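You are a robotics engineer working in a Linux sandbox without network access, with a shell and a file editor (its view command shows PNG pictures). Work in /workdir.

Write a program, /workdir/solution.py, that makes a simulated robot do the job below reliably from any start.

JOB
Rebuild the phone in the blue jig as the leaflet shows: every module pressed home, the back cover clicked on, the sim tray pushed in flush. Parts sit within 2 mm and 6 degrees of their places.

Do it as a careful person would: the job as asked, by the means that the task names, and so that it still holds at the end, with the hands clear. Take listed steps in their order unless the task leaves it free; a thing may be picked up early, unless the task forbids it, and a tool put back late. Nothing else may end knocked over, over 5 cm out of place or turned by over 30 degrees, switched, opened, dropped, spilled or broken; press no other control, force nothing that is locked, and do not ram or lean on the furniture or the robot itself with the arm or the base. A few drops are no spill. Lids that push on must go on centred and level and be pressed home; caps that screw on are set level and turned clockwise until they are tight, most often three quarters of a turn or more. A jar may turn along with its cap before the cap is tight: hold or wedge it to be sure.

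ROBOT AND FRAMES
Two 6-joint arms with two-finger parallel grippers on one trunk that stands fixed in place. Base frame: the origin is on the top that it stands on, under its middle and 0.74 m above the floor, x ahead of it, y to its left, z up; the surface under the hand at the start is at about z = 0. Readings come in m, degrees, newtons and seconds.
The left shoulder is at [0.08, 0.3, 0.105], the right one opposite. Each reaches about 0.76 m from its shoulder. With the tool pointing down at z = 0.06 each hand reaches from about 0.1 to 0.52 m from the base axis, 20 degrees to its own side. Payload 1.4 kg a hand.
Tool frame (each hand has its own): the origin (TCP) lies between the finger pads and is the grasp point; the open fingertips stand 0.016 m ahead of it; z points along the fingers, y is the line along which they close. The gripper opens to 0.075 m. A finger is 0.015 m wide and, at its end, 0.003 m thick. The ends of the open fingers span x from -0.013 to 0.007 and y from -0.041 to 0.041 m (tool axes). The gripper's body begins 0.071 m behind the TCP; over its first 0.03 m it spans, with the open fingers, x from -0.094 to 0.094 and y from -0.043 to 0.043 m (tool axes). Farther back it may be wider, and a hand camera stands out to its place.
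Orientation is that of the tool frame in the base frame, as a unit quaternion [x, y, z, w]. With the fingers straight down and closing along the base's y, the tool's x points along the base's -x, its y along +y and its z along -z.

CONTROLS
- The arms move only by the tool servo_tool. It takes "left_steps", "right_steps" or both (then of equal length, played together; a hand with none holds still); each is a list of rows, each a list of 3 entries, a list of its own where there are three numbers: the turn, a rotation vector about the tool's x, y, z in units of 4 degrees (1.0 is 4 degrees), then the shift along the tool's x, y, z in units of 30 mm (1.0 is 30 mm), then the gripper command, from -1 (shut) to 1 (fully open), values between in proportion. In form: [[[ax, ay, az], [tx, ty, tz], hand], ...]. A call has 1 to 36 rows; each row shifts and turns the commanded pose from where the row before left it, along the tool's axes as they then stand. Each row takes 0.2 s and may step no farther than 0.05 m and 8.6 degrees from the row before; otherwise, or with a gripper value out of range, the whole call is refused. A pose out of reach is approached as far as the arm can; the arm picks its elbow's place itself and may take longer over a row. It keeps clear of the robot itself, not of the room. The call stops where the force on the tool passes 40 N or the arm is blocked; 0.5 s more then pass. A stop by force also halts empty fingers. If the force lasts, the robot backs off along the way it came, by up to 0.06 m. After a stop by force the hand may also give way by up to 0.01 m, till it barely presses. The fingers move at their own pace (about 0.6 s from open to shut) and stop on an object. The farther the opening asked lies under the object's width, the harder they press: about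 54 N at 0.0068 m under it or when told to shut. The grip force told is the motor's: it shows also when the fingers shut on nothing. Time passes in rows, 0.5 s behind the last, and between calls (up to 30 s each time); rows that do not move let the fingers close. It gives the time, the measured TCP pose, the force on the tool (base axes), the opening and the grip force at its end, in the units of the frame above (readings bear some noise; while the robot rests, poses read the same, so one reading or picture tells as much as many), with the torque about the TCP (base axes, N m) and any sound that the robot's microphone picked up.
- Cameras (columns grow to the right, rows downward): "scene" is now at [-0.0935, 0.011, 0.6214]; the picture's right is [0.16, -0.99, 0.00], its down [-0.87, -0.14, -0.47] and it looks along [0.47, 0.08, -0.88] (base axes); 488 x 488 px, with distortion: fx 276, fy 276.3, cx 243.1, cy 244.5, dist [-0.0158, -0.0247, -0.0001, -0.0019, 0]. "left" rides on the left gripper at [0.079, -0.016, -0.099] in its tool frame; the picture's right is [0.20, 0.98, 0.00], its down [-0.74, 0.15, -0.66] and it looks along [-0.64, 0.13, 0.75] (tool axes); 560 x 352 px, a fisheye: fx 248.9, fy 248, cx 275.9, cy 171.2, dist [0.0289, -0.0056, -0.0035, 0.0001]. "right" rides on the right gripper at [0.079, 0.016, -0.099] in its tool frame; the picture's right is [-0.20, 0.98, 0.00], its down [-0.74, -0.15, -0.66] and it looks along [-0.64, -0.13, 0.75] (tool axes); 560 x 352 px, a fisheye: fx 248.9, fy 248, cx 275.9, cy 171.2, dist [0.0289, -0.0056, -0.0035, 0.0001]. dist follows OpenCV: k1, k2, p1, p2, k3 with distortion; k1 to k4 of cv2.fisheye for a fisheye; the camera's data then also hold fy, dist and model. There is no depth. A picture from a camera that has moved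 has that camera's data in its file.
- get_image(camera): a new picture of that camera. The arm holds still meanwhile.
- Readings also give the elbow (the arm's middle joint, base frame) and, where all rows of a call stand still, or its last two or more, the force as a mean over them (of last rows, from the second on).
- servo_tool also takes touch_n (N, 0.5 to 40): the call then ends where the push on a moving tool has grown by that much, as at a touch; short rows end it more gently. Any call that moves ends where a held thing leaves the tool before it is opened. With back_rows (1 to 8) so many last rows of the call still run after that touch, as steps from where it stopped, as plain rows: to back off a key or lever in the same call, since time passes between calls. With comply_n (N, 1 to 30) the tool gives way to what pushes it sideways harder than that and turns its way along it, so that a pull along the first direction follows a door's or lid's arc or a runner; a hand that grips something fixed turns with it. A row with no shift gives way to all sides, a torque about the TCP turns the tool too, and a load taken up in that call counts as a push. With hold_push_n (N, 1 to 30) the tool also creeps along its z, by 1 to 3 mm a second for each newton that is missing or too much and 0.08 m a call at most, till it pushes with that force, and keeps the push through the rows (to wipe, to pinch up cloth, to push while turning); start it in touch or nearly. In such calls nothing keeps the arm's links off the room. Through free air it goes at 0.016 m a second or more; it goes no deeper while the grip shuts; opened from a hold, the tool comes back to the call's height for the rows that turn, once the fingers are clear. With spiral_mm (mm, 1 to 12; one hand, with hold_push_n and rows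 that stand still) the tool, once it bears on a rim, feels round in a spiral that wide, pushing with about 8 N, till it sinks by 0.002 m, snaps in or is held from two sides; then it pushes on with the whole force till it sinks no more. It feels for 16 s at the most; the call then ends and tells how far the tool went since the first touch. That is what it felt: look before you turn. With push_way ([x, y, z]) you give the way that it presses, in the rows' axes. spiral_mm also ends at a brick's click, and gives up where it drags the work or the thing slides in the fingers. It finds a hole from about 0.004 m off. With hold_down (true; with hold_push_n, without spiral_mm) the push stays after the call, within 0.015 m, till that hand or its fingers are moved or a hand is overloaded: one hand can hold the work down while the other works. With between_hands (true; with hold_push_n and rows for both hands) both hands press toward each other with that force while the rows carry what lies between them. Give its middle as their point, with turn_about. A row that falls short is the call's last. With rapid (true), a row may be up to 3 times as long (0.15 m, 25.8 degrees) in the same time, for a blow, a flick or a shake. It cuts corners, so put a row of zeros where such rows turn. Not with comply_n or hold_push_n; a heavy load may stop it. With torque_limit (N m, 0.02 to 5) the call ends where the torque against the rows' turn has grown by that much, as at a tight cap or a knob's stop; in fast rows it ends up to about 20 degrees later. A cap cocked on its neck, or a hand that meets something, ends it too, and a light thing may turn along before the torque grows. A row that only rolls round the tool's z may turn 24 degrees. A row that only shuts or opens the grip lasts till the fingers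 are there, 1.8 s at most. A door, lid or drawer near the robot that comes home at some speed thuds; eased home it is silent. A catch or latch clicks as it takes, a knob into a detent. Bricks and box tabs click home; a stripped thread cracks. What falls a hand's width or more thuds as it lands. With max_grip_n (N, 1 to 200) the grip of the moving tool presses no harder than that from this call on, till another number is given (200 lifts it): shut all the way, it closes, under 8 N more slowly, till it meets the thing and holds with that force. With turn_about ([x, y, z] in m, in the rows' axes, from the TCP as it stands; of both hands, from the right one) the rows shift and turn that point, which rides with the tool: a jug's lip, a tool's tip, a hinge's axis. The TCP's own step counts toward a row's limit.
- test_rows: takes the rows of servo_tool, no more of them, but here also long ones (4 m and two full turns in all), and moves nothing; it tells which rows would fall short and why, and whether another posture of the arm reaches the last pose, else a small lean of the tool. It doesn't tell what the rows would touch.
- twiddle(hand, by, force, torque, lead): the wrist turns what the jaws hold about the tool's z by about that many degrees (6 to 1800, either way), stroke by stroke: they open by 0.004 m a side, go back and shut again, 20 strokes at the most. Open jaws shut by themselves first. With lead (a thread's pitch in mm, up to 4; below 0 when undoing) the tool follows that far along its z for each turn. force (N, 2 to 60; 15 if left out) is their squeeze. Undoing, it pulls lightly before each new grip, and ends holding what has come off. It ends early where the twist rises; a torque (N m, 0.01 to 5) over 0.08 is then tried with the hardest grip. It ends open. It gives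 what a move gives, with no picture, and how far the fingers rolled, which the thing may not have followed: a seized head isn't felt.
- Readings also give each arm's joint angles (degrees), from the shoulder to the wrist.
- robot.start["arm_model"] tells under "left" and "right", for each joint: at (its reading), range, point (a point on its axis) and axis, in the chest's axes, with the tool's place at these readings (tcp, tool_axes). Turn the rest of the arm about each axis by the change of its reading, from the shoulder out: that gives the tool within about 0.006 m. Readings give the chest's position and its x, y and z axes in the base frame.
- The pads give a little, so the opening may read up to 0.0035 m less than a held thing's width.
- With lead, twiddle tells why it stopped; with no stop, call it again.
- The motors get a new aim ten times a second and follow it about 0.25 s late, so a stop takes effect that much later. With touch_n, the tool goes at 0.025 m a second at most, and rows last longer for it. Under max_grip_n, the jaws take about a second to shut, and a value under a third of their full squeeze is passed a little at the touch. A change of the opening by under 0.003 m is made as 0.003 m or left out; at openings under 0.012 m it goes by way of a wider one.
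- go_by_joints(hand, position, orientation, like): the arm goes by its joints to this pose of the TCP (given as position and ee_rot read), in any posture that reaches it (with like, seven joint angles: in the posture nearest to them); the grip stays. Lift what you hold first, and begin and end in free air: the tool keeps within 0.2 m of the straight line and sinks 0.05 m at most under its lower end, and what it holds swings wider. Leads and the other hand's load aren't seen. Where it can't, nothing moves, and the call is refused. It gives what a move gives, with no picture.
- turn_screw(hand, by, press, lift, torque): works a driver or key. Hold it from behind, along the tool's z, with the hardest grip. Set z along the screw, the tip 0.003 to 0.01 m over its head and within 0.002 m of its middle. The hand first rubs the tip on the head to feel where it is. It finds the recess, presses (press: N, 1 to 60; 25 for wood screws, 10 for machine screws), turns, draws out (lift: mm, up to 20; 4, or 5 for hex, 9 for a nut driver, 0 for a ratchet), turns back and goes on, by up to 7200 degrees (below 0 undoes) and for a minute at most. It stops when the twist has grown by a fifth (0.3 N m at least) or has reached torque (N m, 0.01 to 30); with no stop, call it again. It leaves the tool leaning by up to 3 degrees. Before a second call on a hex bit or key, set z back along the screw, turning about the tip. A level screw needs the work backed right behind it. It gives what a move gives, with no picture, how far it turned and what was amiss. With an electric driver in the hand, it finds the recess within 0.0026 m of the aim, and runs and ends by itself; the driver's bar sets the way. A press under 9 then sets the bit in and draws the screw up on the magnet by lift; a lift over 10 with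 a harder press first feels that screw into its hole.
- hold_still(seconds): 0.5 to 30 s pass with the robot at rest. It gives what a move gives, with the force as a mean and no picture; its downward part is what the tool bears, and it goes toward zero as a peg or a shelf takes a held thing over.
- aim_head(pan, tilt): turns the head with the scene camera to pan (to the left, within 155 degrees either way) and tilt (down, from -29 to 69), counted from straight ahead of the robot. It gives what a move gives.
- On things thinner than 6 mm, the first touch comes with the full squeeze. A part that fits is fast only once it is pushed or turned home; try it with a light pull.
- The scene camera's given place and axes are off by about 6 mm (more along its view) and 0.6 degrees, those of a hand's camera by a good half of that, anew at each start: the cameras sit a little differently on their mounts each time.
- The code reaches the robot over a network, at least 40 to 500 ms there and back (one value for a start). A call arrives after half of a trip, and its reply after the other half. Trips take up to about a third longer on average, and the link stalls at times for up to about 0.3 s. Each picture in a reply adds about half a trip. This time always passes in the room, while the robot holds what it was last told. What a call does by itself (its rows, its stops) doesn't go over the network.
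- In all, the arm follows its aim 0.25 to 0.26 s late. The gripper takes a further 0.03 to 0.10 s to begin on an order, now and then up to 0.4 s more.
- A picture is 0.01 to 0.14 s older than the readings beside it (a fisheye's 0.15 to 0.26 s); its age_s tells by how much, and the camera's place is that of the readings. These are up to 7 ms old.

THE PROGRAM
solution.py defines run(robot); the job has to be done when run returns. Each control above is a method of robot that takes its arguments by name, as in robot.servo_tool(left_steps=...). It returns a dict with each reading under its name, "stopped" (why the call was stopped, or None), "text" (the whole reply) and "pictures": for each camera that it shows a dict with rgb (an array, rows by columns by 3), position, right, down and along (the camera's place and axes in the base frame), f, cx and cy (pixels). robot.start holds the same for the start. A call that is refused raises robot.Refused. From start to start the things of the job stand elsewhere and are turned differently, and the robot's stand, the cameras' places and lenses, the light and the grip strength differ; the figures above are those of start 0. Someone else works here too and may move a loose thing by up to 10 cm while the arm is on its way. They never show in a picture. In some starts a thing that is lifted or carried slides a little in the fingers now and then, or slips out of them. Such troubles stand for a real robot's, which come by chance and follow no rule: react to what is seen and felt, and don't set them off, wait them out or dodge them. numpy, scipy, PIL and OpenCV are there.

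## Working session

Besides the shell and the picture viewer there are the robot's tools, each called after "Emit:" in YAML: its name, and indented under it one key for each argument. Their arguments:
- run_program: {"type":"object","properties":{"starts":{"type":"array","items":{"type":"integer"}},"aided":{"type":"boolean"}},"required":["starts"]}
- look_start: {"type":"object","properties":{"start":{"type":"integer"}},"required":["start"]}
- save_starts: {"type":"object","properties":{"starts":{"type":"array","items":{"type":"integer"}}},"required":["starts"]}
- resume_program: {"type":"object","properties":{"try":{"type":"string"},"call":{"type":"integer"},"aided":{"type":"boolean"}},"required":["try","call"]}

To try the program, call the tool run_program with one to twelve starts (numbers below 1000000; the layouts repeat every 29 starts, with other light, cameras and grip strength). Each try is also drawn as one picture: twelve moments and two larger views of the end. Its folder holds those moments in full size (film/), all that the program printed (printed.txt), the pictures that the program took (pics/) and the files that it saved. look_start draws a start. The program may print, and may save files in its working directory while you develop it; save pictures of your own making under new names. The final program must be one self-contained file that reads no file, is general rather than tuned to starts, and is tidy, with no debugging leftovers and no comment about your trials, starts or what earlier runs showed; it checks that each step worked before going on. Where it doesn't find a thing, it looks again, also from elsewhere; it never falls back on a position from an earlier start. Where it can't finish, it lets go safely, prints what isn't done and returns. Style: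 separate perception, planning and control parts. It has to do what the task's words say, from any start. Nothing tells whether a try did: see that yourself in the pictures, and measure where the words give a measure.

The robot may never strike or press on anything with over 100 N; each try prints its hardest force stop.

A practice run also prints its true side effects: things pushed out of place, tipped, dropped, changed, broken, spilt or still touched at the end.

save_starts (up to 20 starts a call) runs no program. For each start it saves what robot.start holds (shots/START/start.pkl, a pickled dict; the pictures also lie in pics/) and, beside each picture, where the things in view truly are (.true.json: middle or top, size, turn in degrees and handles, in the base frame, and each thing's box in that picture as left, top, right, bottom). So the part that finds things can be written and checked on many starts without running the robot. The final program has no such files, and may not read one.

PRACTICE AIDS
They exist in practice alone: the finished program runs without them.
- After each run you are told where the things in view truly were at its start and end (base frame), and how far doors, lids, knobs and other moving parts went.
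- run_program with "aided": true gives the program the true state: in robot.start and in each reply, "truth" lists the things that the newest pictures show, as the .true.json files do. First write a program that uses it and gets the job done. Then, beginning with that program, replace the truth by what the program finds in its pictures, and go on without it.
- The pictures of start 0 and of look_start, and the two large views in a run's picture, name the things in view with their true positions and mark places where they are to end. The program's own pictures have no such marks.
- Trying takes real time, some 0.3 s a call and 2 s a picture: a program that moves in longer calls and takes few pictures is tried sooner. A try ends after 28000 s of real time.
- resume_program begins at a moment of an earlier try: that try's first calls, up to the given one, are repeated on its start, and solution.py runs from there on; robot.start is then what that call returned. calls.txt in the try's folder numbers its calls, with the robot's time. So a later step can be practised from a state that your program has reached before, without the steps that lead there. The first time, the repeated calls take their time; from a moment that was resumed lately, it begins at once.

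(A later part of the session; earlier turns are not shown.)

```bash
cd /workdir && cat src/g_plan.py src/h_control.py
```

```text
# ----------------------------------------------------------------------------
# Planning: which hand takes a part, and how.
# ----------------------------------------------------------------------------

class Trouble(Exception):
    """A step did not work."""


TRAVEL_HEIGHT = 52.0
SEARCH_HEIGHT = 80.0
LEAST_ROOM = 3.0
LEAST_OVERLAP = 1.4
LETTING_GO = 4.0
GREATEST_FALL = 22.0
PROUD = 1.2  # how high a part that snaps in rests until it is pressed
PARKING = {"left": hand_pose((245, 330, 145), 0, 15), "right": hand_pose((245, -330, 145), 0, 15)}


@dataclass(eq=False)
class Grasp:
    """A hand, which of a part's grips it uses, its tip's pose in the part's frame, the part's width
    between the fingers, how much higher they could hold it, and their opening as they come down."""
    side: str
    kind: int
    pose: np.ndarray
    width: float
    spare: float
    cost: float
    opening: float = WIDEST

    def likeness(self, other):
        """What it costs to try this after another one has failed."""
        return 4 * (self.kind == other.kind) + 6 * (np.linalg.norm(turn_of(inverse(self.pose) @ other.pose)) < 8)


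def leaning_pose(point, yaw, pitch):
    """Tip pose whose lower corner is at the point's height."""
    return raised(hand_pose(point, yaw, pitch), 0.4 * TIP_LENGTH * abs(np.sin(np.radians(pitch))))


def on_its_corner(tip, point):
    """A tip pose, moved so that the fingertips' lowest spot is at a point."""
    corner = 0.4 * TIP_LENGTH * np.sign(tip[2, 0].round(1)) * tip[:3, 0]
    return pose(point + corner - tip[:3, 3]) @ tip


def overhang(tip, points):
    """How far below the fingertips the lowest of some points hangs, which are given in the tip's axes."""
    return -(points @ tip[2, :3]).min()


def headroom(relief, tip, narrowest, widest):
    """How far a tip pose must be raised for the fingers to clear the relief at these openings."""
    points = []
    for height in (0, 1, 2, 4, 7, 11, 16, 22, 30):
        along = np.arange(TIP_LENGTH / 2, -TIP_LENGTH / 2 - 0.9 * height - 0.1, -0.75)
        across = np.arange(narrowest / 2 + 0.3, widest / 2 + 3.5 + 0.19 * height, 0.5)
        points.append(np.stack(np.meshgrid(along, np.r_[across, -across], -height), -1).reshape(-1, 3))
    points = carry(tip, np.vstack(points))
    return float((relief(points) - points[:, 2]).max())


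def strain(scene, side, tips):
    """Cost of working at each set of tip poses, for the arm and for the gripper's nearness to tall things.
    It is infinite where a pose is out of reach, at its own height or at that of travel."""
    tips = np.array([[[tip, at_height(tip, max(TRAVEL_HEIGHT, tip[2, 3]))] for tip in row] for row in tips])
    angles = scene.estimate.angles(side, tips)
    room = scene.estimate.chains[side].room(angles).min((1, 2))
    stretch = np.nan_to_num(np.clip(85 - angles[..., 2], 0, None)).max((1, 2))
    body = (GRIPPER_BODY @ np.swapaxes(tips[:, :, 0, :3, :3], -1, -2)) + tips[:, :, :1, :3, 3]
    crowding = (scene.skyline(body) - body[..., 2]).clip(0, 100).max((1, 2))
    return np.where(room < LEAST_ROOM, np.inf, 0.15 * stretch + np.clip(8 - room, 0, None) + 0.3 * crowding)


def grasps(scene, part, places):
    """The ways to hold a part at all of these places, best first."""
    ways = []
    for rank, grip in enumerate(part.grips):
        flank = carry(flat_pose(*grip.point, grip.yaws[0]), (0, grip.width / 2 - 0.4, 0))
        spare = part.height(flank) - grip.point[2] - LEAST_OVERLAP
        ways += [(rank, leaning_pose(grip.point, yaw, pitch), grip.width, spare, 10 * rank + 0.8 * abs(pitch - grip.pitches[0]))
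                 for yaw in grip.yaws for pitch in grip.pitches]
    found = []
    for side in PARKING:
        costs = strain(scene, side, [[place @ way[1] for place in places] for way in ways])
        found += [Grasp(side, *way[:4], way[4] + cost) for way, cost in zip(ways, costs) if cost < np.inf]
    return sorted(found, key=lambda grasp: grasp.cost)


def with_room(grasp, place, relief):
    """A grasp raised and narrowed until the fingers clear what is around the part; None if they cannot."""
    tip, options = place @ grasp.pose, []
    for gap, handicap in ((8 + 0.1 * grasp.width, 0), (LETTING_GO, 0.5)):
        opening = min(grasp.width + gap, WIDEST)
        lift = max(headroom(relief, tip, grasp.width, opening), 0)
        options.append((lift + handicap, lift, opening))
    _, lift, opening = min(options)
    if lift > grasp.spare:
        return None
    upward = tip[2, :3] * (1, 0, 1)
    return replace(grasp, pose=grasp.pose @ pose(lift * upward / (upward @ upward)), spare=grasp.spare - lift, opening=opening)


def viewpoints(scene, centre, height):
    """Hands and tip poses from which to search around a place, the easiest and most different first."""
    found = []
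    for yaw in range(-180, 180, 45):
        tips = [flat_pose(*centre[:2], 0, yaw) @ hand_pose((ahead, 0, height), 0, pitch)
                for ahead, pitch in ((20, -10), (20, 0), (-10, 0), (-50, 0), (-110, 0))]
        clear = [(points[:, 2] > scene.skyline(points)).all() for points in (carry(tip, hand_outline(WIDEST)) for tip in tips)]
        options = [(cost + 4 * rank if clear[rank] else np.inf, side, rank) for side in PARKING
                   for rank, cost in enumerate(strain(scene, side, [[tip] for tip in tips]))]
        cost, side, rank = min(options)
        if cost < np.inf:
            found.append((cost + 10 * (yaw % 90 > 0), side, tips[rank]))
    return [entry[1:] for entry in sorted(found, key=lambda entry: entry[0])]


def stopovers(scene, part, here, seat):
    """Free places on the table to set a part down and take it anew, best first."""
    outline = np.array([(x, y, 0) for x in np.linspace(-0.5, 0.5, 5) for y in np.linspace(-0.5, 0.5, 9)]) * part.size
    shifts = sorted(np.mgrid[-300:301:15, -300:301:15].reshape(2, -1).T, key=np.linalg.norm)
    found = []
    for turn in (45, -45, 75, -75, 110, -110, 0):
        places = [flat_pose(*(here[:2, 3] + shift), 0, yaw_of(here) + turn) for shift in shifts]
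        room = scene.clearance(part, np.array([carry(place, outline) for place in places])).min(1)
        for place in [place for place, free in zip(places, room) if free > 20][:60:6]:
            legs = [grasps(scene, part, ends) for ends in ((here, place), (place, seat))]
            if all(legs):
                found.append((legs[0][0].cost + legs[1][0].cost + 0.05 * np.linalg.norm(place[:2, 3] - here[:2, 3]), place))
    return [place for _, place in sorted(found, key=lambda entry: entry[0])]


def body_clears(scene, part, tips):
    """For each tip pose, whether the gripper's body stays over the table and over all that stands on it."""
    points = np.array([carry(tip, GRIPPER_BODY) for tip in tips])
    return (points[..., 2] > scene.ceiling(part, points) + 4).all(-1)


def rough_grasps(scene, part, place):
    """The ways to hold a part however it lies: by two sides of its main block, in the middle or near an end."""
    low, high = part.solids[0].cage[[0, -1]]
    size, slopes, ways = high - low, abs(place[2, :3]), []
    for axis in [axis for axis in (0, 1) if slopes[axis] < 0.72 and size[axis] < WIDEST - 8] or [2]:
        along, upright = sorted({0, 1, 2} - {axis}, key=lambda other: slopes[other])
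        end = max(size[along] / 2 - 6, 0) * (axis < 2)
        for shift, across, pitch in product({-end, 0, end}, (place[:3, axis], -place[:3, axis]), range(-40, 41, 10)):
            yaw, roll = np.degrees([np.arctan2(-across[0], across[1]), np.arcsin(across[2])])
            middle = flat_pose(*carry(place, (low + high) / 2 + shift * np.eye(3)[along]), yaw) @ pose(turn=(roll, 0, 0))
            ways.append((len(part.grips) + axis, middle @ on_its_corner(hand_pose((0, 0, 0), 0, pitch), np.array([0, 0, -5])),
                         size[axis], 5 + size[upright] / 2 - LEAST_OVERLAP,
                         0.1 * abs(pitch) + 0.15 * max(pitch, 0) + 0.3 * abs(roll) + 2 * (shift != 0)))
    tips = [way[1] for way in ways]
    clear, relief, found = body_clears(scene, part, tips), scene.relief(part), []
    for side in PARKING:
        for (kind, tip, width, spare, cost), extra, free in zip(ways, strain(scene, side, [[tip] for tip in tips]), clear):
            if free and extra < np.inf:
                found.append(with_room(Grasp(side, kind, inverse(place) @ tip, width, spare, cost + extra), place, relief))
    return list(filter(None, found))


def leanings(part, grasp):
    """Costs and tip poses over the origin that turn a held part toward face up, as low as the table allows; best first."""
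    load, hand, found = carry(inverse(grasp.pose), part.skin), hand_outline(grasp.opening), []
    for pitch, roll in product(range(-80, 81, 5), (0, 35, -35)):
        tip = pose(turn=(roll, 0, 0)) @ hand_pose((0, 0, 0), 0, pitch)
        height = max(overhang(tip, load), overhang(tip, GRIPPER_BODY) + 7, overhang(tip, hand) + 2)
        fall = height - overhang(tip, load)
        if fall < GREATEST_FALL:
            found.append((np.hypot(tilt_of(tip @ inverse(grasp.pose)), 15) + 0.3 * fall, raised(tip, height)))
    return sorted(found, key=lambda entry: entry[0])


def turnovers(scene, part, tried, near):
    """Grasps of a part that lies awkwardly, each with a tip pose to let it go at a free place; best first."""
    spots = np.mgrid[180:WORK_AREA[1]:20, WORK_AREA[2]:WORK_AREA[3]:20].reshape(2, -1).T
    room = scene.clearance(part, spots) - part.size.max() / 2
    penalties = 0.03 * np.linalg.norm(spots - near[:2], axis=1) + 0.4 * (45 - room).clip(0)
    stands = [(penalties[index], flat_pose(*spots[index], 0, yaw))
              for index in penalties.argsort()[:60:3] if room[index] > 10 for yaw in range(-180, 180, 30)]
    plans = [(cost + grasp.cost + sum(map(grasp.likeness, tried)), grasp, tip)
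             for grasp in rough_grasps(scene, part, scene.place_of(part)) for cost, tip in leanings(part, grasp)[:5:2]]
    for _, grasp, tip in sorted(plans, key=lambda plan: plan[0]) if stands else ():
        tips = [stand @ tip for _, stand in stands]
        costs = strain(scene, grasp.side, [[tip] for tip in tips]) + [penalty for penalty, _ in stands]
        costs[~body_clears(scene, part, tips)] = np.inf
        yield from ((grasp, tips[index]) for index in costs.argsort()[:6:5] if costs[index] < np.inf)


def release_height(part, grasp, tip, relief):
    """How far over its seat to let a part go, so that neither it nor the opening fingers knock on the phone."""
    touching = max(DECK - part.seat[2], PROUD * part.snaps)
    return max(headroom(relief, tip, grasp.width, grasp.width + LETTING_GO) + 2.3, touching + 2 + part.size.max() / 70)


def pressing_pose(tip, point, solids):
    """A tip pose, moved so that the shut fingers bear on the solids over a point."""
    return on_its_corner(tip, np.r_[point[:2], surface(solids, np.array([point[:2]], float))])


def pushing_poses(seat):
    """Tip poses at which the back of the shut fingers, held upright, has pushed the tray home."""
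    end = carry(seat, (-SIM_TRAY.size[0] / 2, 0, -3.5))
    return [hand_pose(end, yaw_of(seat) + yaw, pitch) @ pose((TIP_LENGTH / 2, 0, 0))
            for pitch in (46, 50) for yaw in (0, 15, -15, 30, -30)]


def overlooking_poses(seat):
    """Tip poses from which the camera looks down on the tray's outer end."""
    end = carry(seat, (-SIM_TRAY.size[0] / 2, 0, 0))
    return [hand_pose((*end[:2], TRAVEL_HEIGHT), yaw_of(seat) + yaw, pitch)
            for pitch in (0, 15) for yaw in (0, 25, -25, 50, -50)]


# ----------------------------------------------------------------------------
# Control: one hand, moved in true coordinates.
# ----------------------------------------------------------------------------

class Hand:
    """The soft joints trail their command by a `slack`, which is tracked and allowed for.
    The first joint, which bears no weight, also trails its motor by some backlash."""

    ROWS_PER_CALL = 36
    BLOCKED = 4.0
    BACKLASH = 0.13
    USUAL_SLACK = np.array([0.24, 0.3, 0.15, 0.1, 0.07, 0.08])
    STIFFNESS = np.array([24.4, 24.4, 24.4, 12.0, 12.0, 12.0])
    MOST_SLACK = np.array([0.7, 1.0, 1.0, 0.8, 0.5, 0.5])

    def __init__(self, robot, side, estimate):
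        self.robot, self.side, self.estimate = robot, side, estimate
        self.chain = estimate.chains[side]
        self.sounds = []
        self._read(robot.start, robot.start[f"{side}_joint angles"][0])
        self.slack = np.zeros(6)
        picture = robot.start["pictures"][side]
        self.lens = Lens(picture)
        self.mount = inverse(camera_pose(picture)) @ self.chain.forward(self.angles) @ TIP_IN_TOOL
        self.asked_opening = self.opening

    def _read(self, reply, swing):
        tool = np.eye(4)
        tool[:3, :3] = Rotation.from_quat(reply[f"{self.side}_ee_rot"]).as_matrix()
        tool[:3, 3] = np.multiply(reply[f"{self.side}_position"], 1000)
        self.angles = self.chain.solve(tool, np.array(reply[f"{self.side}_joint angles"])[self.chain.used])
        self.angles[0] += np.clip(swing - self.angles[0], -self.BACKLASH, self.BACKLASH)
        self.opening, self.squeeze = reply[f"{self.side}_opening"] * 1000, reply[f"{self.side}_grip_force"]
        self.sounds += [sound for sound in ("snap", "pop") if sound in (reply.get("heard") or "")]

    @property
    def tip(self):
        return self.estimate.tip(self.side, self.angles)

    @property
    def camera(self):
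        return self.tip @ inverse(self.mount)

    def picture(self):
        return self.robot.get_image(camera=self.side)["pictures"][self.side]["rgb"].astype(np.float32)

    def _rows(self, commands):
        grip = float(np.clip(2 * self.asked_opening / WIDEST - 1, -1, 1))
        tools = self.chain.forward(np.array([self.angles + self.slack, *commands]))
        return {f"{self.side}_steps": [[(turn_of(step) / 4).tolist(), (step[:3, 3] / 30).tolist(), grip]
                                       for step in np.linalg.inv(tools[:-1]) @ tools[1:]]}

    def _play(self, commands, **options):
        """Run through joint commands, one to a row. Returns why it stopped early, if it did."""
        for first in range(0, len(commands), self.ROWS_PER_CALL):
            batch = commands[first:first + self.ROWS_PER_CALL]
            swing = self.angles[0]
            for command in batch:
                swing = np.clip(swing, command[0] - 3 * self.BACKLASH, command[0] + 3 * self.BACKLASH)
            reply = self.robot.servo_tool(**self._rows(batch), **options)
            self._read(reply, swing)
            if reply["stopped"] or "out of reach" in reply["text"]:
                self.slack = np.zeros(6)
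                return reply["stopped"] or "out of reach"
            self.slack = batch[-1] - self.angles
        return None

    def _path(self, tips, pace, turning=7):
        """Joint angles that take the wrist along straight lines, as far as the joints' limits allow."""
        ends, limits = self.estimate.angles(self.side, tips), (self.chain.limits + (1.5, -1.5)).T
        if self.chain.room(ends).min() < -10:
            raise Trouble(f"the {self.side} hand cannot reach so far")
        path = [self.angles]
        for end in ends.clip(*limits):
            samples = self.chain.forward(np.linspace(path[-1], end, 9))
            steps = np.linalg.inv(samples[:-1]) @ samples[1:]
            length, turn = (8 * np.linalg.norm(part, axis=1).max() for part in (steps[:, :3, 3], turn_of(steps)))
            seeds = np.linspace(path[-1], end, int(max(length / pace, turn / turning)) + 2)
            line = self.chain.forward(seeds)
            guide = np.c_[(line @ self.chain.roll_centre)[:, :2, 3], line[:, 2, 3]]
            line[:, :3, 3] += np.linspace(guide[0], guide[-1], len(line)) - guide
            angles = self.chain.solve(line, seeds)
            path += list(np.where(np.isnan(angles), seeds, angles).clip(*limits)[1:])

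    def _lead(self, path):
        """Commands for a path: each joint is led by the slack that its direction takes."""
        slack, commands = self.slack.clip(-self.MOST_SLACK, self.MOST_SLACK), []
        for before, angles in zip(path, path[1:]):
            change = angles - before
            slack = slack + (np.sign(change) * self.USUAL_SLACK - slack) * np.minimum(abs(change) / 0.08, 1)
            commands.append(angles + slack)
        return commands

    def can_reach(self, *tips):
        """Ask the robot whether the arm gets through these poses without meeting itself."""
        path = self._path(tips, 400, 40)[1:]
        return "fall short" not in self.robot.test_rows(**self._rows(path))["text"]

    def move(self, *tips, opening=None, pace=30.0, free=True):
        """Move through true tip poses. A move through `free` air also corrects the tracked slack."""
        if opening is not None:
            self.asked_opening = opening
        step = twist_of(inverse(self.tip) @ tips[-1])
        self.estimate.stir(self.side, np.linalg.norm(step[:3]) + 2 * np.linalg.norm(step[3:]))
        path = self._path(tips, pace)
        commands = self._lead(path)
        stopped = self._play(commands + commands[-1:])
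        if stopped:
            raise Trouble(f"the {self.side} hand did not get through: {stopped}")
        if free:
            self.slack += 0.3 * (commands[-1] - path[-1] - self.slack)
            self.slack = self.slack.clip(-self.MOST_SLACK, self.MOST_SLACK)

    def miss(self, goal):
        """How far the tip is off a goal: sideways, and in height."""
        offset = self.tip[:3, 3] - goal[:3, 3]
        return np.linalg.norm(offset[:2]), abs(offset[2])

    def settle(self, goal, tolerance, tries=8):
        """Move to a goal and correct by the readings until it is met (sideways, and in height)."""
        for moves in range(tries):
            if np.less(self.miss(goal), tolerance).all():
                break
            log("MISS", moves, np.round(self.miss(goal), 1)) if moves and max(self.miss(goal)) > 2.2 else None
            if moves >= 2 and max(self.miss(goal)) > self.BLOCKED:
                raise Trouble(f"something is in the {self.side} hand's way")
            self.move(goal, pace=6)

    def grip(self, opening, force=None, ease=0.0):
        """Move the fingers alone. The arm gives up a share `ease` of its slack, so as not to creep or press on."""
        self.asked_opening = opening
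        self.estimate.stir(self.side, 5)
        command = self.angles + (1 - ease) * self.slack
        self._play([command] * (4 if force else 1), **({"max_grip_n": force} if force else {}))

    def close_on(self, width, force):
        """Shut the fingers. Returns whether they hold something of this width, which the pads narrow a little."""
        for ease in (0.7, 0, 0):
            self.grip(0, force, ease)
            if self.squeeze > force / 3:
                break
        return abs(self.opening - width + 0.7) < 1.5

    def push(self, forces, until=None):
        """Push on what the tip touches with one force after another, then ease off.
        With `until`, stop as soon as that sound is heard, and return whether it was the last one."""
        base, heard = self.angles + self.slack, len(self.sounds)
        tips = self.chain.forward(self.angles + 0.01 * np.eye(7, 6)) @ TIP_IN_TOOL
        commands = base + forces @ (tips[:6, :3, 3] - tips[6, :3, 3]).T / 0.01 / self.STIFFNESS
        for batch in commands[:, None] if until else [commands]:
            ramps = zip([self.angles + self.slack, *batch], batch)
            stopped = self._play([row for before, after in ramps for row in ((before + after) / 2, after, after)])
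            if stopped or until in self.sounds[heard:]:
                break
        if not stopped:
            self._play(list(np.linspace(self.angles + self.slack, base, 5)[1:]) + [base])
        return self.sounds[heard:][-1:] == [until]
```

```bash
cd /workdir && cat src/i_job.py
```

```text
# ----------------------------------------------------------------------------
# Control: the steps of the job.
# ----------------------------------------------------------------------------

ATTEMPTS = 8
LIKELY, CERTAIN = 0.75, 1.15  # scores of a search
GRIP_FORCE = 15.0
RUN_UP = 24.0
SNAPPING = np.outer((9, 15, 21, 27, 33), (0, 0, -1))
SEATING = np.outer((10, 20), (0, 0, -1))
RUBBING = np.array([(0, 0, -1), (0, -1, -1), (1, 0, -1), (-1, 0, -1), (0, 1, -1), (0, 0, -1)])


class Job:
    def __init__(self, robot):
        start = robot.start
        self.robot = robot
        self.estimate = Estimate({side: Chain(start["arm_model"][side], start["chest position"]) for side in ("left", "right")})
        self.scene = Scene(robot, self.estimate)
        self.hands = {side: Hand(robot, side, self.estimate) for side in self.estimate.chains}
        self.busy = None
        self.grasp = self.taken_from = None
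        self.tried = {part: [] for part in LEAFLET_ORDER}
        self.mishaps = (Trouble, robot.Refused, ValueError, LookupError, cv2.error)

    # Getting about

    def seat(self, part):
        return self.estimate.place("jig") @ flat_pose(*part.seat)

    def take_turn(self, side=None):
        """Clear the other hand, or both, out of the way."""
        if self.busy not in (side, None):
            self.travel(self.hands[self.busy], PARKING[self.busy])
        self.busy = side
        return self.hands.get(side)

    def travel(self, hand, goal, opening=None):
        """Up, over and down to a goal, the higher the more of the hand or of its load hangs below the tips."""
        loads = [carry(where.pose, part.skin) for part, where in self.scene.parts.items() if where.holder == hand.side]
        lowest = max(overhang(tip, points) for tip in (hand.tip, goal) for points in (GRIPPER_BODY, *loads))
        height = TRAVEL_HEIGHT + max(lowest - 7, 0)
        if hand.tip[2, 3] < height - 12:
            hand.move(at_height(hand.tip, height), pace=10)
        route = [at_height(tip, height) for tip in (hand.tip, goal) if tip[2, 3] < height - 3]
        hand.move(*route, goal, opening=opening)

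    def align(self, hand, goal, look, tolerance, tries=4):
        """Move and look in turns until the hand is at a goal, which the looks may shift."""
        for _ in range(tries):
            hand.settle(goal(), np.multiply(tolerance, 0.8))
            look()
            if np.less(hand.miss(goal()), tolerance).all():
                return True
        return False

    def reachable(self, side, tips):
        """Whether a hand can come down to all of these poses, with some room to spare."""
        hand, route = self.take_turn(side), []
        for tip in tips:
            inward = hand.chain.points[0] - tip[:3, 3]
            above = at_height(tip, max(TRAVEL_HEIGHT, tip[2, 3]))
            route += [above, pose((*(6 * inward[:2] / np.linalg.norm(inward[:2])), -3)) @ tip, above]
        return hand.can_reach(*route)

    def first_reachable(self, tips):
        """The first of some poses in the jig's frame that a hand can come up to from the slot's side, and that hand."""
        for tip, side in product(tips, sorted(self.hands, key=lambda side: side != self.busy)):
            route = [self.estimate.place("jig") @ pose((-out, 0, 0)) @ tip for out in (RUN_UP, 0)]
            if strain(self.scene, side, [route])[0] < np.inf and self.reachable(side, route[:1]):
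                return self.hands[side], tip
        raise Trouble("no hand gets at the phone from the slot's side")

    # Looking

    def begin(self):
        """Lift the hands over whatever stands near them, and get to know them and the table."""
        for side, hand in self.hands.items():
            hand.move(pose((*(hand.tip - PARKING[side])[:2, 3], 0)) @ PARKING[side], PARKING[side], opening=WIDEST)
            first = self.robot.start["pictures"][side]["rgb"].astype(np.float32)
            if not (self.scene.calibrate(hand, first) or self.scene.calibrate(hand, hand.picture())):
                raise Trouble(f"the {side} camera does not show its fingers")
        self.survey()

    def survey(self):
        """With the hands away, find the large things on the table, if need be with the head turned."""
        self.take_turn()
        in_use = {"jig", *(where.holder for where in self.scene.parts.values() if where.holder in FIXTURES or not where.astray)}
        picture = self.scene.overview()
        missing = self.scene.survey(picture, [name for name in (*FIXTURES, BACK_COVER.name) if name in in_use])
        for turn in (20, -20):
            missing = missing and self.scene.survey(self.scene.overview(turn), missing)
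        self.scene.chart(picture)
        never_seen = [name for name in FIXTURES if name not in self.scene.from_afar]
        if never_seen:
            raise Trouble(f"the {never_seen[0]} is nowhere to be seen")

    def look(self, hand, fixture, part=None, freedom=None):
        """Make sure of a fixture. Returns a part's pose on its holder, or None if it does not show there."""
        for _ in range(2):
            sighting = self.scene.look(hand, fixture, part, freedom)
            if sighting.fixture:
                return sighting.part
        raise Trouble(f"the {fixture} is not where it was")

    def watch_part(self, hand, part):
        """See that a part lies where it is thought to, and follow it if it has shifted."""
        where = self.scene.parts[part]
        seen = self.look(hand, where.holder, part, ASTRAY if where.astray else LYING)
        if seen is None:
            raise Trouble(f"the {part.name} is not where it was")
        self.scene.follow(part, seen, hand.camera[:3, 3])

    def watch_load(self, hand, part):
        """Look at the jig, and follow the held part if it has slid in the fingers."""
        seen = self.look(hand, "jig", part, abs(np.kron(np.eye(2), self.scene.parts[part].pose[:3, :3].T)) @ HELD)
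        if seen is not None:
            self.scene.follow_slide(part, seen, inverse(hand.mount)[:3, 3])

    def visits(self, centre, height):
        """Bring a camera to one view of a place after another."""
        for side, tip in viewpoints(self.scene, centre, height):
            if self.reachable(side, [tip]):
                self.travel(self.hands[side], tip, WIDEST)
                yield self.hands[side]

    def confirm(self, part, guess):
        """Look closely at what may be a part, until it is clear how it lies. Returns a score and its pose."""
        centre, views, guesses, best = (guess @ part.centre)[:3, 3], [], [guess], (0, guess)
        for hand in islice(self.visits(centre, TRAVEL_HEIGHT), 4):
            views.append(View(self.scene, hand, part))
            guesses += [place for _, place in views[-1].candidates(centre, 10 + part.size.max() / 2)[:3]]
            best, *others = verdicts(views, guesses)
            rival = max([0.6] + [score for score, place in others if not alike(part, place, best[1], 8, 30)])
            log("confirm", [(round(a, 2), (b @ part.centre)[:3, 3].round(), round(yaw_of(b)), round(tilt_of(b))) for a, b in [best, *others][:5]])
            if (best[0] - rival) * len(views) > 0.45 or len(views) > 1 and best[0] < 0.5:
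                break
        return best

    def find(self, part, centre):
        """Search for a part around a place from several sides, and then farther off."""
        examined, best = [], (0, None)
        around = [carry(flat_pose(*centre, turn), (SEARCH_RADIUS, 0, 0)) for turn in range(0, 360, 45)]
        for middle, count in [(centre, 4)] + [(middle, 1) for middle in around]:
            for hand in islice(self.visits(middle, SEARCH_HEIGHT), count):
                candidates = View(self.scene, hand, part).candidates(middle, SEARCH_RADIUS)
                log("search", [(round(a, 2), (b @ part.centre)[:3, 3].round(), round(yaw_of(b)), round(tilt_of(b))) for a, b in candidates[:5]])
                for score, guess in candidates[:3]:
                    spot = (guess @ part.centre)[:3, 3]
                    if score > LIKELY and all(np.linalg.norm(spot - other) > 8 for other in examined):
                        examined.append(spot)
                        best = best_first([best, self.confirm(part, guess)])[0]
                        if best[0] > CERTAIN:
                            return self.scene.note(part, best[1])
            if best[0] > LIKELY:
                return self.scene.note(part, best[1])
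        raise Trouble(f"the {part.name} is nowhere to be seen")

    # Taking and setting down

    def choose(self, part, places):
        """The best grasp with which a hand can take a part at the first place and bring it to the others."""
        relief = self.scene.relief(part)
        ways = sorted(grasps(self.scene, part, places), key=lambda way: way.cost + sum(map(way.likeness, self.tried[part])))
        for grasp in islice(filter(None, (with_room(way, places[0], relief) for way in ways)), 14):
            if self.reachable(grasp.side, [place @ grasp.pose for place in places]):
                return grasp
        return None

    def pick(self, part, grasp):
        hand = self.take_turn(grasp.side)

        def goal():
            return self.scene.place_of(part) @ grasp.pose

        def look():
            self.watch_part(hand, part)

        self.travel(hand, at_height(goal(), TRAVEL_HEIGHT), grasp.opening)
        look()
        self.tried[part].append(grasp)
        hand.move(at_height(goal(), carry(self.scene.place_of(part), part.skin)[:, 2].max() + 6))
        look()
        self.align(hand, goal, look, (0.9, 0.6))
        if grasp.spare < 1:
            hand.move(raised(goal(), -2), pace=2, free=False)
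        self.grasp, self.taken_from = grasp, self.scene.place_of(part)
        if not hand.close_on(grasp.width, GRIP_FORCE):
            hand.grip(grasp.opening)
            raise Trouble(f"the fingers missed the {part.name}")
        self.tried[part].pop()
        off = twist_of(inverse(goal()) @ hand.tip) * (1, 0, grasp.spare >= 1, 0, 1, 0)
        log("held off", off)
        self.scene.parts[part] = Whereabouts(hand.side, inverse(grasp.pose @ pose(off[:3], off[3:])))
        hand.move(raised(hand.tip, 12), pace=6)

    def set_down(self, part, place):
        """Lay the held part down at a place."""
        hand, held = self.hands[self.grasp.side], self.scene.parts[part].pose
        self.travel(hand, raised(place, 8) @ inverse(held))
        hand.move(raised(place, -2) @ inverse(held), pace=2, free=False)
        self.scene.note(part, at_height(hand.tip @ held, place[2, 3]))
        hand.grip(self.grasp.opening, ease=1)
        hand.move(hand.tip @ pose((0, 0, -20)), pace=8)

    def shift(self, part, grasp, place):
        """Take a part and lay it down elsewhere."""
        self.pick(part, grasp)
        self.tried[part].append(grasp)
        self.set_down(part, place)

    def stop_over(self, part, seat):
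        """Move a part to a place from which a hand can bring it to its seat. Returns whether there is one."""
        here = self.scene.place_of(part)
        for place in stopovers(self.scene, part, here, seat)[:8]:
            grasp = self.choose(part, [place, seat]) and self.choose(part, [here, place])
            if grasp:
                self.shift(part, grasp, place)
                return True
        return False

    def turn_over(self, part, seat):
        """Take a part however it lies, turn it toward face up, let it go at a free place and see how it has landed."""
        for grasp, tip in islice(turnovers(self.scene, part, self.tried[part], seat[:3, 3]), 24):
            if self.reachable(grasp.side, [self.scene.place_of(part) @ grasp.pose, raised(tip, TRAVEL_HEIGHT), tip]):
                log("TURN", grasp.side, grasp.kind, twist_of(grasp.pose), grasp.spare, "tip", tip[:3, 3], tip[:3, 2], "tilt", tilt_of(tip @ inverse(grasp.pose)))
                self.shift(part, grasp, tip @ inverse(grasp.pose))
                return self.find(part, tip[:3, 3] * (1, 1, 0))
        raise Trouble(f"no hand can take the {part.name} where it lies")

    def fetch(self, part):
        """Take a part so that it can be put in. If it does not lie well for that, lay it anew first."""
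        for _ in range(ATTEMPTS):
            here, seat = self.scene.place_of(part), self.seat(part)
            if part is SIM_TRAY:
                seat = seat @ pose((-part.size[0] - 10, 0, 0))
            grasp = tilt_of(here) < 25 and self.choose(part, [here, seat])
            if grasp:
                return self.pick(part, grasp)
            if not (tilt_of(here) < 25 and self.stop_over(part, seat)):
                self.turn_over(part, seat)
        raise Trouble(f"the {part.name} does not come to lie face up")

    # Building in

    def stance(self, part):
        """A hand and a pose from which to work on a part that is in the phone."""
        for grasp in grasps(self.scene, part, [self.seat(part)])[:14]:
            if self.reachable(grasp.side, [self.seat(part) @ grasp.pose]):
                return grasp
        raise Trouble(f"no hand gets at the {part.name}'s seat")

    def lay_in(self, part):
        """Let the held part go just over its seat."""
        hand, where = self.take_turn(self.grasp.side), self.scene.parts[part]

        def goal(height):
            return raised(self.seat(part), height) @ inverse(where.pose)

        def look():
            self.watch_load(hand, part)

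        def drop():
            return release_height(part, self.grasp, goal(0), self.scene.relief(part))

        self.travel(hand, at_height(goal(0), TRAVEL_HEIGHT - 5))
        look()
        hover = max(drop() + 1.5, RIM + 3.5 - part.seat[2])
        hand.move(goal(hover + 2))
        self.align(hand, lambda: goal(hover), look, (0.9, 1.6), 2)
        height = drop()
        log("drop", height, "hover", hover)
        if not any(self.align(hand, lambda: goal(height), look, tolerance) for tolerance in ((0.5, 1.25), (0.9, 1.5))):
            raise Trouble(f"the {part.name} does not come to rest over its seat")
        log("release", hand.tip[:3, 3] - goal(height)[:3, 3])
        hand.grip(self.grasp.width + LETTING_GO)
        self.scene.parts[part] = Whereabouts("jig", raised(flat_pose(*part.seat), PROUD * part.snaps))
        hand.move(raised(hand.tip, 12), pace=6)
        seen = self.look(hand, "jig", part, LANDED)
        if seen is not None and not alike(part, seen, self.scene.parts[part].pose, 3, 15):
            raise Trouble(f"the {part.name} has landed beside its seat")

    def press(self, part, grasp=None):
        """Press a part home with the shut fingers. Rubbing it to and fro takes it off a pocket's edge.
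        It is home when it snaps; without a snap, when it is felt and seen to lie in its seat."""
        grasp = grasp or self.stance(part)
        hand, seated = self.take_turn(grasp.side), flat_pose(*part.seat)
        self.scene.parts[part] = Whereabouts("jig", seated)
        tip = pressing_pose(seated @ grasp.pose, part.seat, self.scene.solids_of("jig"))

        def goal(height):
            return raised(self.estimate.place("jig") @ tip, height)

        if hand.miss(goal(0))[0] > 15:
            self.travel(hand, goal(15))
        hand.move(goal(8), opening=0)
        if hand.opening > 2:
            hand.grip(0)
        self.align(hand, lambda: goal(4.5), lambda: self.look(hand, "jig"), (0.9, 1.5))
        hand.move(goal(-2), pace=3, free=False)
        log("touch", (hand.tip - goal(0))[:3, 3])
        sideways = 4 if part.size.max() < 20 else 6
        for attempt in range(3):
            if attempt or not part.snaps:
                hand.push(RUBBING * (sideways, sideways, 6) @ self.estimate.place("jig")[:3, :3].T)
            snapped = hand.push(SNAPPING if part.snaps else SEATING, until="snap")
            height = hand.tip[2, 3] - goal(0)[2, 3]
            log("after", (hand.tip - goal(0))[:3, 3], snapped)
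            if snapped or height < (-2 if part.snaps else 1.1):
                break
        hand.move(raised(hand.tip, 15), pace=8)
        if not snapped:
            hand.grip(grasp.opening)
            seen = self.look(hand, "jig", part, LANDED)
            in_place = not part.snaps if seen is None else alike(part, seen, seated, 2, 8)
            if not (in_place and -2 < height < 1.4):
                raise Trouble(f"the {part.name} does not go home")
        return snapped

    def insert(self, part):
        """Put the held tray's inner end into its slot. It is aimed high, since a blocked end slides down."""
        hand, where = self.take_turn(self.grasp.side), self.scene.parts[part]

        def goal(out, height):
            return self.seat(part) @ pose((-part.size[0] - out, 0, height)) @ inverse(where.pose)

        def look():
            self.watch_load(hand, part)

        def depth():
            return (inverse(self.seat(part)) @ hand.tip @ where.pose)[0, 3] + part.size[0]

        def enters(height):
            self.align(hand, lambda: goal(5, height), look, (0.5, 0.6))
            for out in range(2, -21, -3):
                hand.move(goal(out, height if out > -5 else 0.4), pace=2, free=False)
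                log("insert", out, (hand.tip - goal(out, 0))[:3, 3])
                if depth() > 14.5 or depth() + out < -4.2:
                    break
            return depth() > 8 and hand.miss(goal(0, 0))[1] < 2.2

        self.travel(hand, goal(14, 2))
        look()
        if not any(enters(height) for height in (1, 1.8, 1.4, 2.5, 0.3, 1.8)):
            hand.move(goal(14, 2), pace=6)
            raise Trouble(f"the {part.name} does not go into its slot")
        self.scene.parts[part] = Whereabouts("jig", flat_pose(*part.seat) @ pose((depth() - part.size[0], 0, 0)))
        hand.grip(self.grasp.width + LETTING_GO)
        hand.move(pose(-24 * self.seat(part)[:3, 0]) @ hand.tip, pace=6)
        if self.look(hand, "jig", part, SLIDING) is None:
            raise Trouble(f"the {part.name} has not stayed in its slot")

    def is_flush(self, part):
        """Look from above whether the tray still sticks out."""
        hand, tip = self.first_reachable(overlooking_poses(flat_pose(*part.seat)))
        self.travel(hand, self.estimate.place("jig") @ tip, WIDEST)
        self.look(hand, "jig")
        return not self.scene.sticks_out(hand, part)

    def push_flush(self, part):
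        """Push the tray in with the shut fingers until it is seen to be flush. They rise a little
        as they push, since pressing the tray down would lever the phone out of the jig."""
        for height, force in ((0, 10), (2, 16), (3.5, 16), (3, 24)):
            hand, tip = self.first_reachable(pushing_poses(flat_pose(*part.seat)))

            def goal(out):
                return self.estimate.place("jig") @ pose((-out, 0, height - out / 15)) @ tip

            if np.less(hand.miss(goal(RUN_UP)), (30, 15)).all():
                hand.move(goal(RUN_UP), opening=0)
            else:
                self.travel(hand, goal(RUN_UP), 0)
            self.align(hand, lambda: goal(RUN_UP - 3), lambda: self.look(hand, "jig"), (1, 1))
            for out in (15, 9, 3, -2):
                hand.move(goal(out), pace=2, free=False)
            hand.push(np.outer((force / 2, force), self.seat(part)[:3, 0]))
            log("pushed", (hand.tip - goal(0))[:3, 3])
            hand.move(goal(15), pace=6)
            if self.is_flush(part):
                return
        raise Trouble(f"the {part.name} does not go in flush")

    def build_in(self, part):
        """Do whatever is left to do for a part, from where it is now."""
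        def on_its_seat():
            where, shift = self.scene.parts[part], np.array([20, 2.5]) if part is SIM_TRAY else 2.5
            return where.holder == "jig" and (abs(where.pose[:2, 3] - part.seat[:2]) < shift).all() and \
                abs(wrap(yaw_of(where.pose), part.symmetry)) < 8 and tilt_of(where.pose) < 20 and where.pose[2, 3] > part.seat[2] - 3

        if self.scene.parts[part].holder not in self.hands and not on_its_seat():
            self.fetch(part)
        held = self.scene.parts[part].holder in self.hands
        if held:
            (self.insert if part is SIM_TRAY else self.lay_in)(part)
        if part is SIM_TRAY:
            self.push_flush(part)
        else:
            self.press(part, self.grasp if held else None)

    def recover(self, part):
        """After a mishap, find out anew where the part and everything else is.
        A part that is still in the hand is put back unless its grasp deserves another try."""
        hand = self.hands.get(self.scene.parts[part].holder)
        if hand and not hand.close_on(self.grasp.width, GRIP_FORCE):
            self.scene.note(part, flat_pose(*hand.tip[:2, 3]), ())
            hand.grip(self.grasp.width + LETTING_GO)
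        elif hand and self.grasp in self.tried[part]:
            self.set_down(part, self.taken_from)
        elif hand:
            self.tried[part].append(self.grasp)
        self.survey()
        where = self.scene.parts[part]
        if where.holder not in self.hands and (part is not SIM_TRAY or where.holder != "jig" or where.astray):
            self.find(part, self.scene.place_of(part)[:3, 3])

    def fit_in(self, part, lost=False):
        for attempt in range(ATTEMPTS):
            try:
                if attempt or lost:
                    self.recover(part)
                return self.build_in(part)
            except self.mishaps as trouble:
                print(f"Trouble with the {part.name}: {trouble}")
                log("TROUBLE", part.name, trouble)
        raise Trouble(f"the {part.name} is still not in after {ATTEMPTS} attempts")

    def mend(self, parts):
        """If a part has been heard to pop out and not to snap back, press the parts once more, the latest first."""
        sounds = [hand.sounds.pop() for hand in self.hands.values() for _ in list(hand.sounds)]
        if "pop" in sounds and sounds.count("snap") - sounds.count("pop") < parts[-1].snaps:
            for part in [BACK_COVER] if BACK_COVER in parts else parts[::-1]:
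                try:
                    if part.snaps and self.press(part):
                        break
                except self.mishaps as trouble:
                    print(f"Trouble in pressing the {part.name} again: {trouble}")

    def is_seated(self, part):
        """Whether a part shows in its seat, from one side or another."""
        for hand in islice(self.visits(self.seat(part)[:3, 3], TRAVEL_HEIGHT), 3):
            seen = self.scene.look(hand, "jig", part, LANDED).part
            if seen is not None and alike(part, seen, flat_pose(*part.seat), 2, 8):
                return True
        return False

    def inspect(self, parts):
        """See that the parts which nothing holds are still in their seats, and put back any that is not."""
        for part in parts:
            if not part.snaps and not self.is_seated(part):
                self.fit_in(part, lost=True)

    def retire(self):
        """Put back what is still in a hand, and take the hands away."""
        for _ in range(3):
            try:
                for part, where in list(self.scene.parts.items()):
                    if where.holder in self.hands:
                        self.set_down(part, self.taken_from)
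                return self.take_turn()
            except self.mishaps as trouble:
                print(f"Trouble in taking the hands away: {trouble}")


def run(robot):
    job, done = Job(robot), []
    try:
        job.begin()
        for part in LEAFLET_ORDER:
            if part is BACK_COVER:
                job.inspect(done)
            job.fit_in(part)
            done.append(part)
            job.mend(done)
    except job.mishaps as trouble:
        print(f"Stopped, because {trouble}.")
        print("Not built in:", ", ".join(part.name for part in LEAFLET_ORDER[len(done):]))
    job.retire()
```

```bash
cd /workdir && cat dev/harness.py dev/exp12.py dev/exp18.py; cat dev/fin.py; cat dev/f.sh; ls runs | tail -20
```

```text
import pickle, time, os
np.set_printoptions(suppress=True, linewidth=220, precision=2)
LOG = open('log.txt', 'w')
def log(*a): print(*a, file=LOG, flush=True)
JOB = []
RESUME = open('/workdir/dev/resume.txt').read().split() if os.path.exists('/workdir/dev/resume.txt') else []
class Spy:
    def __init__(s, robot):
        s.r = robot; s.start = robot.start; s.Refused = robot.Refused; s.n = 0; s.pics = 0; s.rec = []; s.truth = robot.start.get('truth'); s.looks = {}; s.states = {}; s.saved = None
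        if RESUME:
            d = pickle.load(open('/workdir/runs/%s/states.pkl' % RESUME[0], 'rb')); s.n = int(RESUME[1]); s.start = d['start']; s.saved = d['states'][s.n]; s.pics = s.saved['pics']
    def __getattr__(s, name):
        def call(**k):
            t = time.time(); r = getattr(s.r, name)(**k); s.n += 1
            if r.get('truth'): s.truth = r['truth']
            s.rec.append((name, k, {a: b for a, b in r.items()}))
            if name == 'get_image': s.pics += 1; log('   #%d picture %d %s' % (s.n, s.pics, k['camera'])); return r
            if name == 'test_rows': log('   #%d test' % s.n, r['text'][:150].replace('\n', ' ')); return r
            h = 'left' if 'left_steps' in k or k.get('hand') == 'left' else 'right'
            extra = [l[:110] for l in r['text'].split('\n') if not l.startswith(('clock', 'left_', 'right_', 'chest', 'head', 'left joints', 'right joints'))]
            log('   #%d %s %s rows %d %s t=%.1f F=%s op=%.1f gf=%s' % (s.n, name[:5], h, len(k.get(h + '_steps', [])), {a: b for a, b in k.items() if not a.endswith('_steps')} or '', r['clock'], r[h + '_force'], r[h + '_opening'] * 1000, r[h + '_grip_force']), 'NOTE %s' % extra if extra else '')
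            return r
        return call
    def save(s):
        pickle.dump(dict(start=s.start, rec=s.rec, looks=s.looks, first_pic=s.saved['pics'] if s.saved else 0), open('rec.pkl', 'wb'))
        pickle.dump(dict(start=s.start, states=s.states), open('states.pkl', 'wb'))
def snap(scene, hand, name, focus=None, k=3):
    image, bodies = scene.last
    w = window_of(hand.lens, [focus or bodies[0]], 25 if focus else 8)
    if min(p.stop - p.start for p in w) < 8: return
    s = Comparison(hand.lens, image, bodies, w)
    im = np.hstack([((a.clip(0, 255) / 255) ** 0.7 * 255)[::-1, ::-1, ::-1] for a in (s.seen, s.model)]).astype(np.uint8)
    cv2.imwrite(name + '.png', cv2.resize(im, None, fx=k, fy=k, interpolation=cv2.INTER_CUBIC))
def true_of(robot, name):
    for t in robot.truth or []:
        if name in t['name'] and 'centre' in t: return np.array(t['centre']) * 1000, (t['yaw'] + 270) % 360 - 180, t['tilt'], np.array(t['foot_top_z']) * 1000
real_run = run
def run(robot):
    robot = Spy(robot)
    try: main(robot)
    finally:
        if JOB: robot.states[robot.n] = state_of(JOB[0], robot); log('== @%d end' % robot.n)
        robot.save()
def state_of(job, robot):
    return pickle.loads(pickle.dumps(dict(pics=robot.pics, state=job.estimate.state, cov=job.estimate.covariance, busy=job.busy, grasp=job.grasp and vars(job.grasp), taken_from=job.taken_from, afar=job.scene.from_afar, charts=job.scene.charts, head=job.scene.head_turn,
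        hands={k: {a: b for a, b in vars(h).items() if a not in ('robot', 'estimate', 'chain', 'lens')} for k, h in job.hands.items()},
        parts={p.name: vars(w) for p, w in job.scene.parts.items()})))
def restore(job, robot):
    d = robot.saved
    if not d: return False
    n = len(d['state']); job.estimate.state[:n] = d['state']; job.estimate.covariance[:n, :n] = d['cov']; job.busy = (d['busy'] or [None])[0] if isinstance(d['busy'], list) else d['busy']
    if d.get('grasp'): job.grasp = Grasp(**d['grasp'])
    job.taken_from = d.get('taken_from'); job.scene.from_afar = d.get('afar', {}); job.scene.head_turn = d.get('head', 0); job.scene.charts = d.get('charts') or [d['room']]
    for k, h in d['hands'].items(): vars(job.hands[k]).update(h)
    job.scene.parts.update({p: Whereabouts(**d['parts'][p.name]) for p in LEAFLET_ORDER if p.name in d['parts']})
    return True
def instrument(job, robot, snaps=True):
    JOB.append(job); S = job.scene; E = job.estimate; old = S.look
    def look(hand, fixture, part=None, freedom=None, **k):
        t = time.time(); before = hand.tip; r = old(hand, fixture, part, freedom, **k)
        a = S.last[1][0]; b = S.last[1][2] if len(S.last[1]) > 2 else None
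        msg = 'L%d %s m%.2f s%.1f jump %s tip %s' % (robot.pics, fixture[:3], a.match, getattr(E, 'surprise', -1), (hand.tip - before)[:3, 3].round(1), (inverse(E.place(fixture)) @ hand.tip)[:3, 3].round(1))
        if b is not None and b.covariance is not None:
            ref = flat_pose(*part.seat) if fixture == 'jig' else flat_pose(*part.post[:2], POST_TOP) if part.post else np.eye(4)
            msg += ' | m%.2f e%.2f px%d rel %s' % (b.match, b.evidence, b.pixels, twist_of(inverse(a.pose @ ref) @ b.pose).round(1))
        tr = true_of(robot, part.name) if part is not None and robot.truth else None
        if tr: msg += ' TRUE %s %.0f tilt %s' % (tr[0], tr[1], tr[2])
        log(msg)
        robot.looks[robot.pics] = dict(side=hand.side, fixture=fixture, part=part and part.name, call=robot.n, anchor=a.pose, subject=None if b is None else b.pose, mount=hand.mount, opening=hand.opening, parts={p.name: dict(vars(w)) for p, w in S.parts.items()}, truth=robot.truth, angles=hand.angles, tip=hand.tip, place=E.place(fixture))
        if snaps and (b is not None or part is not None): snap(S, hand, 'L%03d' % robot.pics, b or a, 3 if b else 2)
        return r
    S.look = look
    note = S.note
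    def noted(part, place, *a):
        note(part, place, *a); log('NOTE', part.name, S.parts[part].holder, (place @ part.centre)[:3, 3].round(), round(yaw_of(place)), 'tilt', round(tilt_of(place)), 'TRUE', true_of(robot, part.name))
    S.note = noted
    for name in [n for n in vars(Job) if not n.startswith('_') and n not in ('seat', 'travel', 'align', 'take_turn', 'look', 'reachable', 'watch_load', 'watch_part', 'mend', 'build_in', 'visits', 'shift', 'stance') and callable(vars(Job)[n])]:
        def wrapped(*a, _f=getattr(job, name), _n=name, **k):
            robot.states[robot.n] = state_of(job, robot)
            log('== @%d' % robot.n, _n, *[getattr(x, 'name', None) or (x.side + ' yaw %.0f pitch %.0f' % (yaw_of(x.pose @ pose(turn=(0, 180, 0))), -np.degrees(np.arcsin(x.pose[2, 0]))) + ' cost %.1f' % x.cost if isinstance(x, Grasp) else '') for x in a], 'wall %.0f' % (time.time() - T0)); return _f(*a, **k)
        setattr(job, name, wrapped)
T0 = time.time()
def main(robot):
    job = Job(robot); instrument(job, robot); restored = restore(job, robot)
    first = LEAFLET_ORDER.index(next(p for p in LEAFLET_ORDER if p.name.startswith(RESUME[2].replace('_', ' ')))) if len(RESUME) > 2 else 0
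    last = LEAFLET_ORDER.index(next(p for p in LEAFLET_ORDER if p.name.startswith(RESUME[3].replace('_', ' ')))) if len(RESUME) > 3 else 12
    try:
        restored or job.begin()
        for i, part in list(enumerate(LEAFLET_ORDER))[first:last + 1]:
            if part is BACK_COVER and (i > first or not RESUME): job.inspect(LEAFLET_ORDER[:i])
            job.fit_in(part)
            job.mend(LEAFLET_ORDER[:i + 1])
            log('RESULT', part.name, true_of(robot, part.name), true_of(robot, 'phone frame'))
    except (Trouble, robot.Refused) as t:
        log('STOPPED', t); print('STOPPED', t)
    job.retire()
def main(robot):
    job = Job(robot); instrument(job, robot, False); job.begin()
    def mot():
        t = true_of(robot, 'vibration motor'); return t and (t[0][2], t[1], t[2])
    for part in (LOUDSPEAKER, MOTOR, BATTERY, BACK_COVER, SIM_TRAY):
        try: job.fit_in(part)
        except Trouble as t: log('STOPPED', t)
        log('RESULT', part.name, true_of(robot, part.name), true_of(robot, 'phone frame'), 'motor', mot())
    job.retire()
import sys,pickle,numpy as np,glob
np.set_printoptions(suppress=True,linewidth=200,precision=1)
for run in sys.argv[1:]:
  for d in sorted(glob.glob('/workdir/runs/'+run+'*')):
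    r=pickle.load(open(d+'/rec.pkl','rb'))['rec']
    last={}
    for n,k,rep in r:
        for t in rep.get('truth') or []:
            if 'centre' in t: last[t['name']]=t
    f=[v for k,v in last.items() if 'phone frame' in k][0]; a=np.radians(f['yaw']+90); R=np.array([[np.cos(a),np.sin(a),0],[-np.sin(a),np.cos(a),0],[0,0,1]])
    print(d.split('/')[-1])
    for k,t in last.items():
        p=R@((np.array(t['centre'])-[*f['centre'][:2],0])*1000)
        if abs(p[:2]).max()<80: print('  ',k,p,'yaw',(t['yaw']-f['yaw']+180)%360-180,'tilt',t['tilt'],np.array(t['foot_top_z'])*1000)
#!/bin/bash
# f.sh RUN FROM_PATTERN [lines] [width] : compact log view
sed -n "/$2/,\$p" /workdir/runs/$1/log.txt | sed -e 's/array//g' -e 's/servo //' -e 's/rows /r/' -e 's/ wall .*//' -e 's/^   //' -e 's/  */ /g' -e 's/ t=[0-9.]*//' | grep -vE "picture [0-9]|^drift|r2 F=.{0,24}op=[0-9.]* gf=[0-9.]* $|first_reach|every row" | cut -c1-${4:-150} | head -${3:-40}
032_start7
033_start11
033_start16
033_start17
033_start6
034_start6
035_start48
035_start63
036_start103
036_start104
036_start87
036_start88
036_start89
036_start90
036_start92
036_start93
036_start94
036_start95
036_start96
036_start97
```

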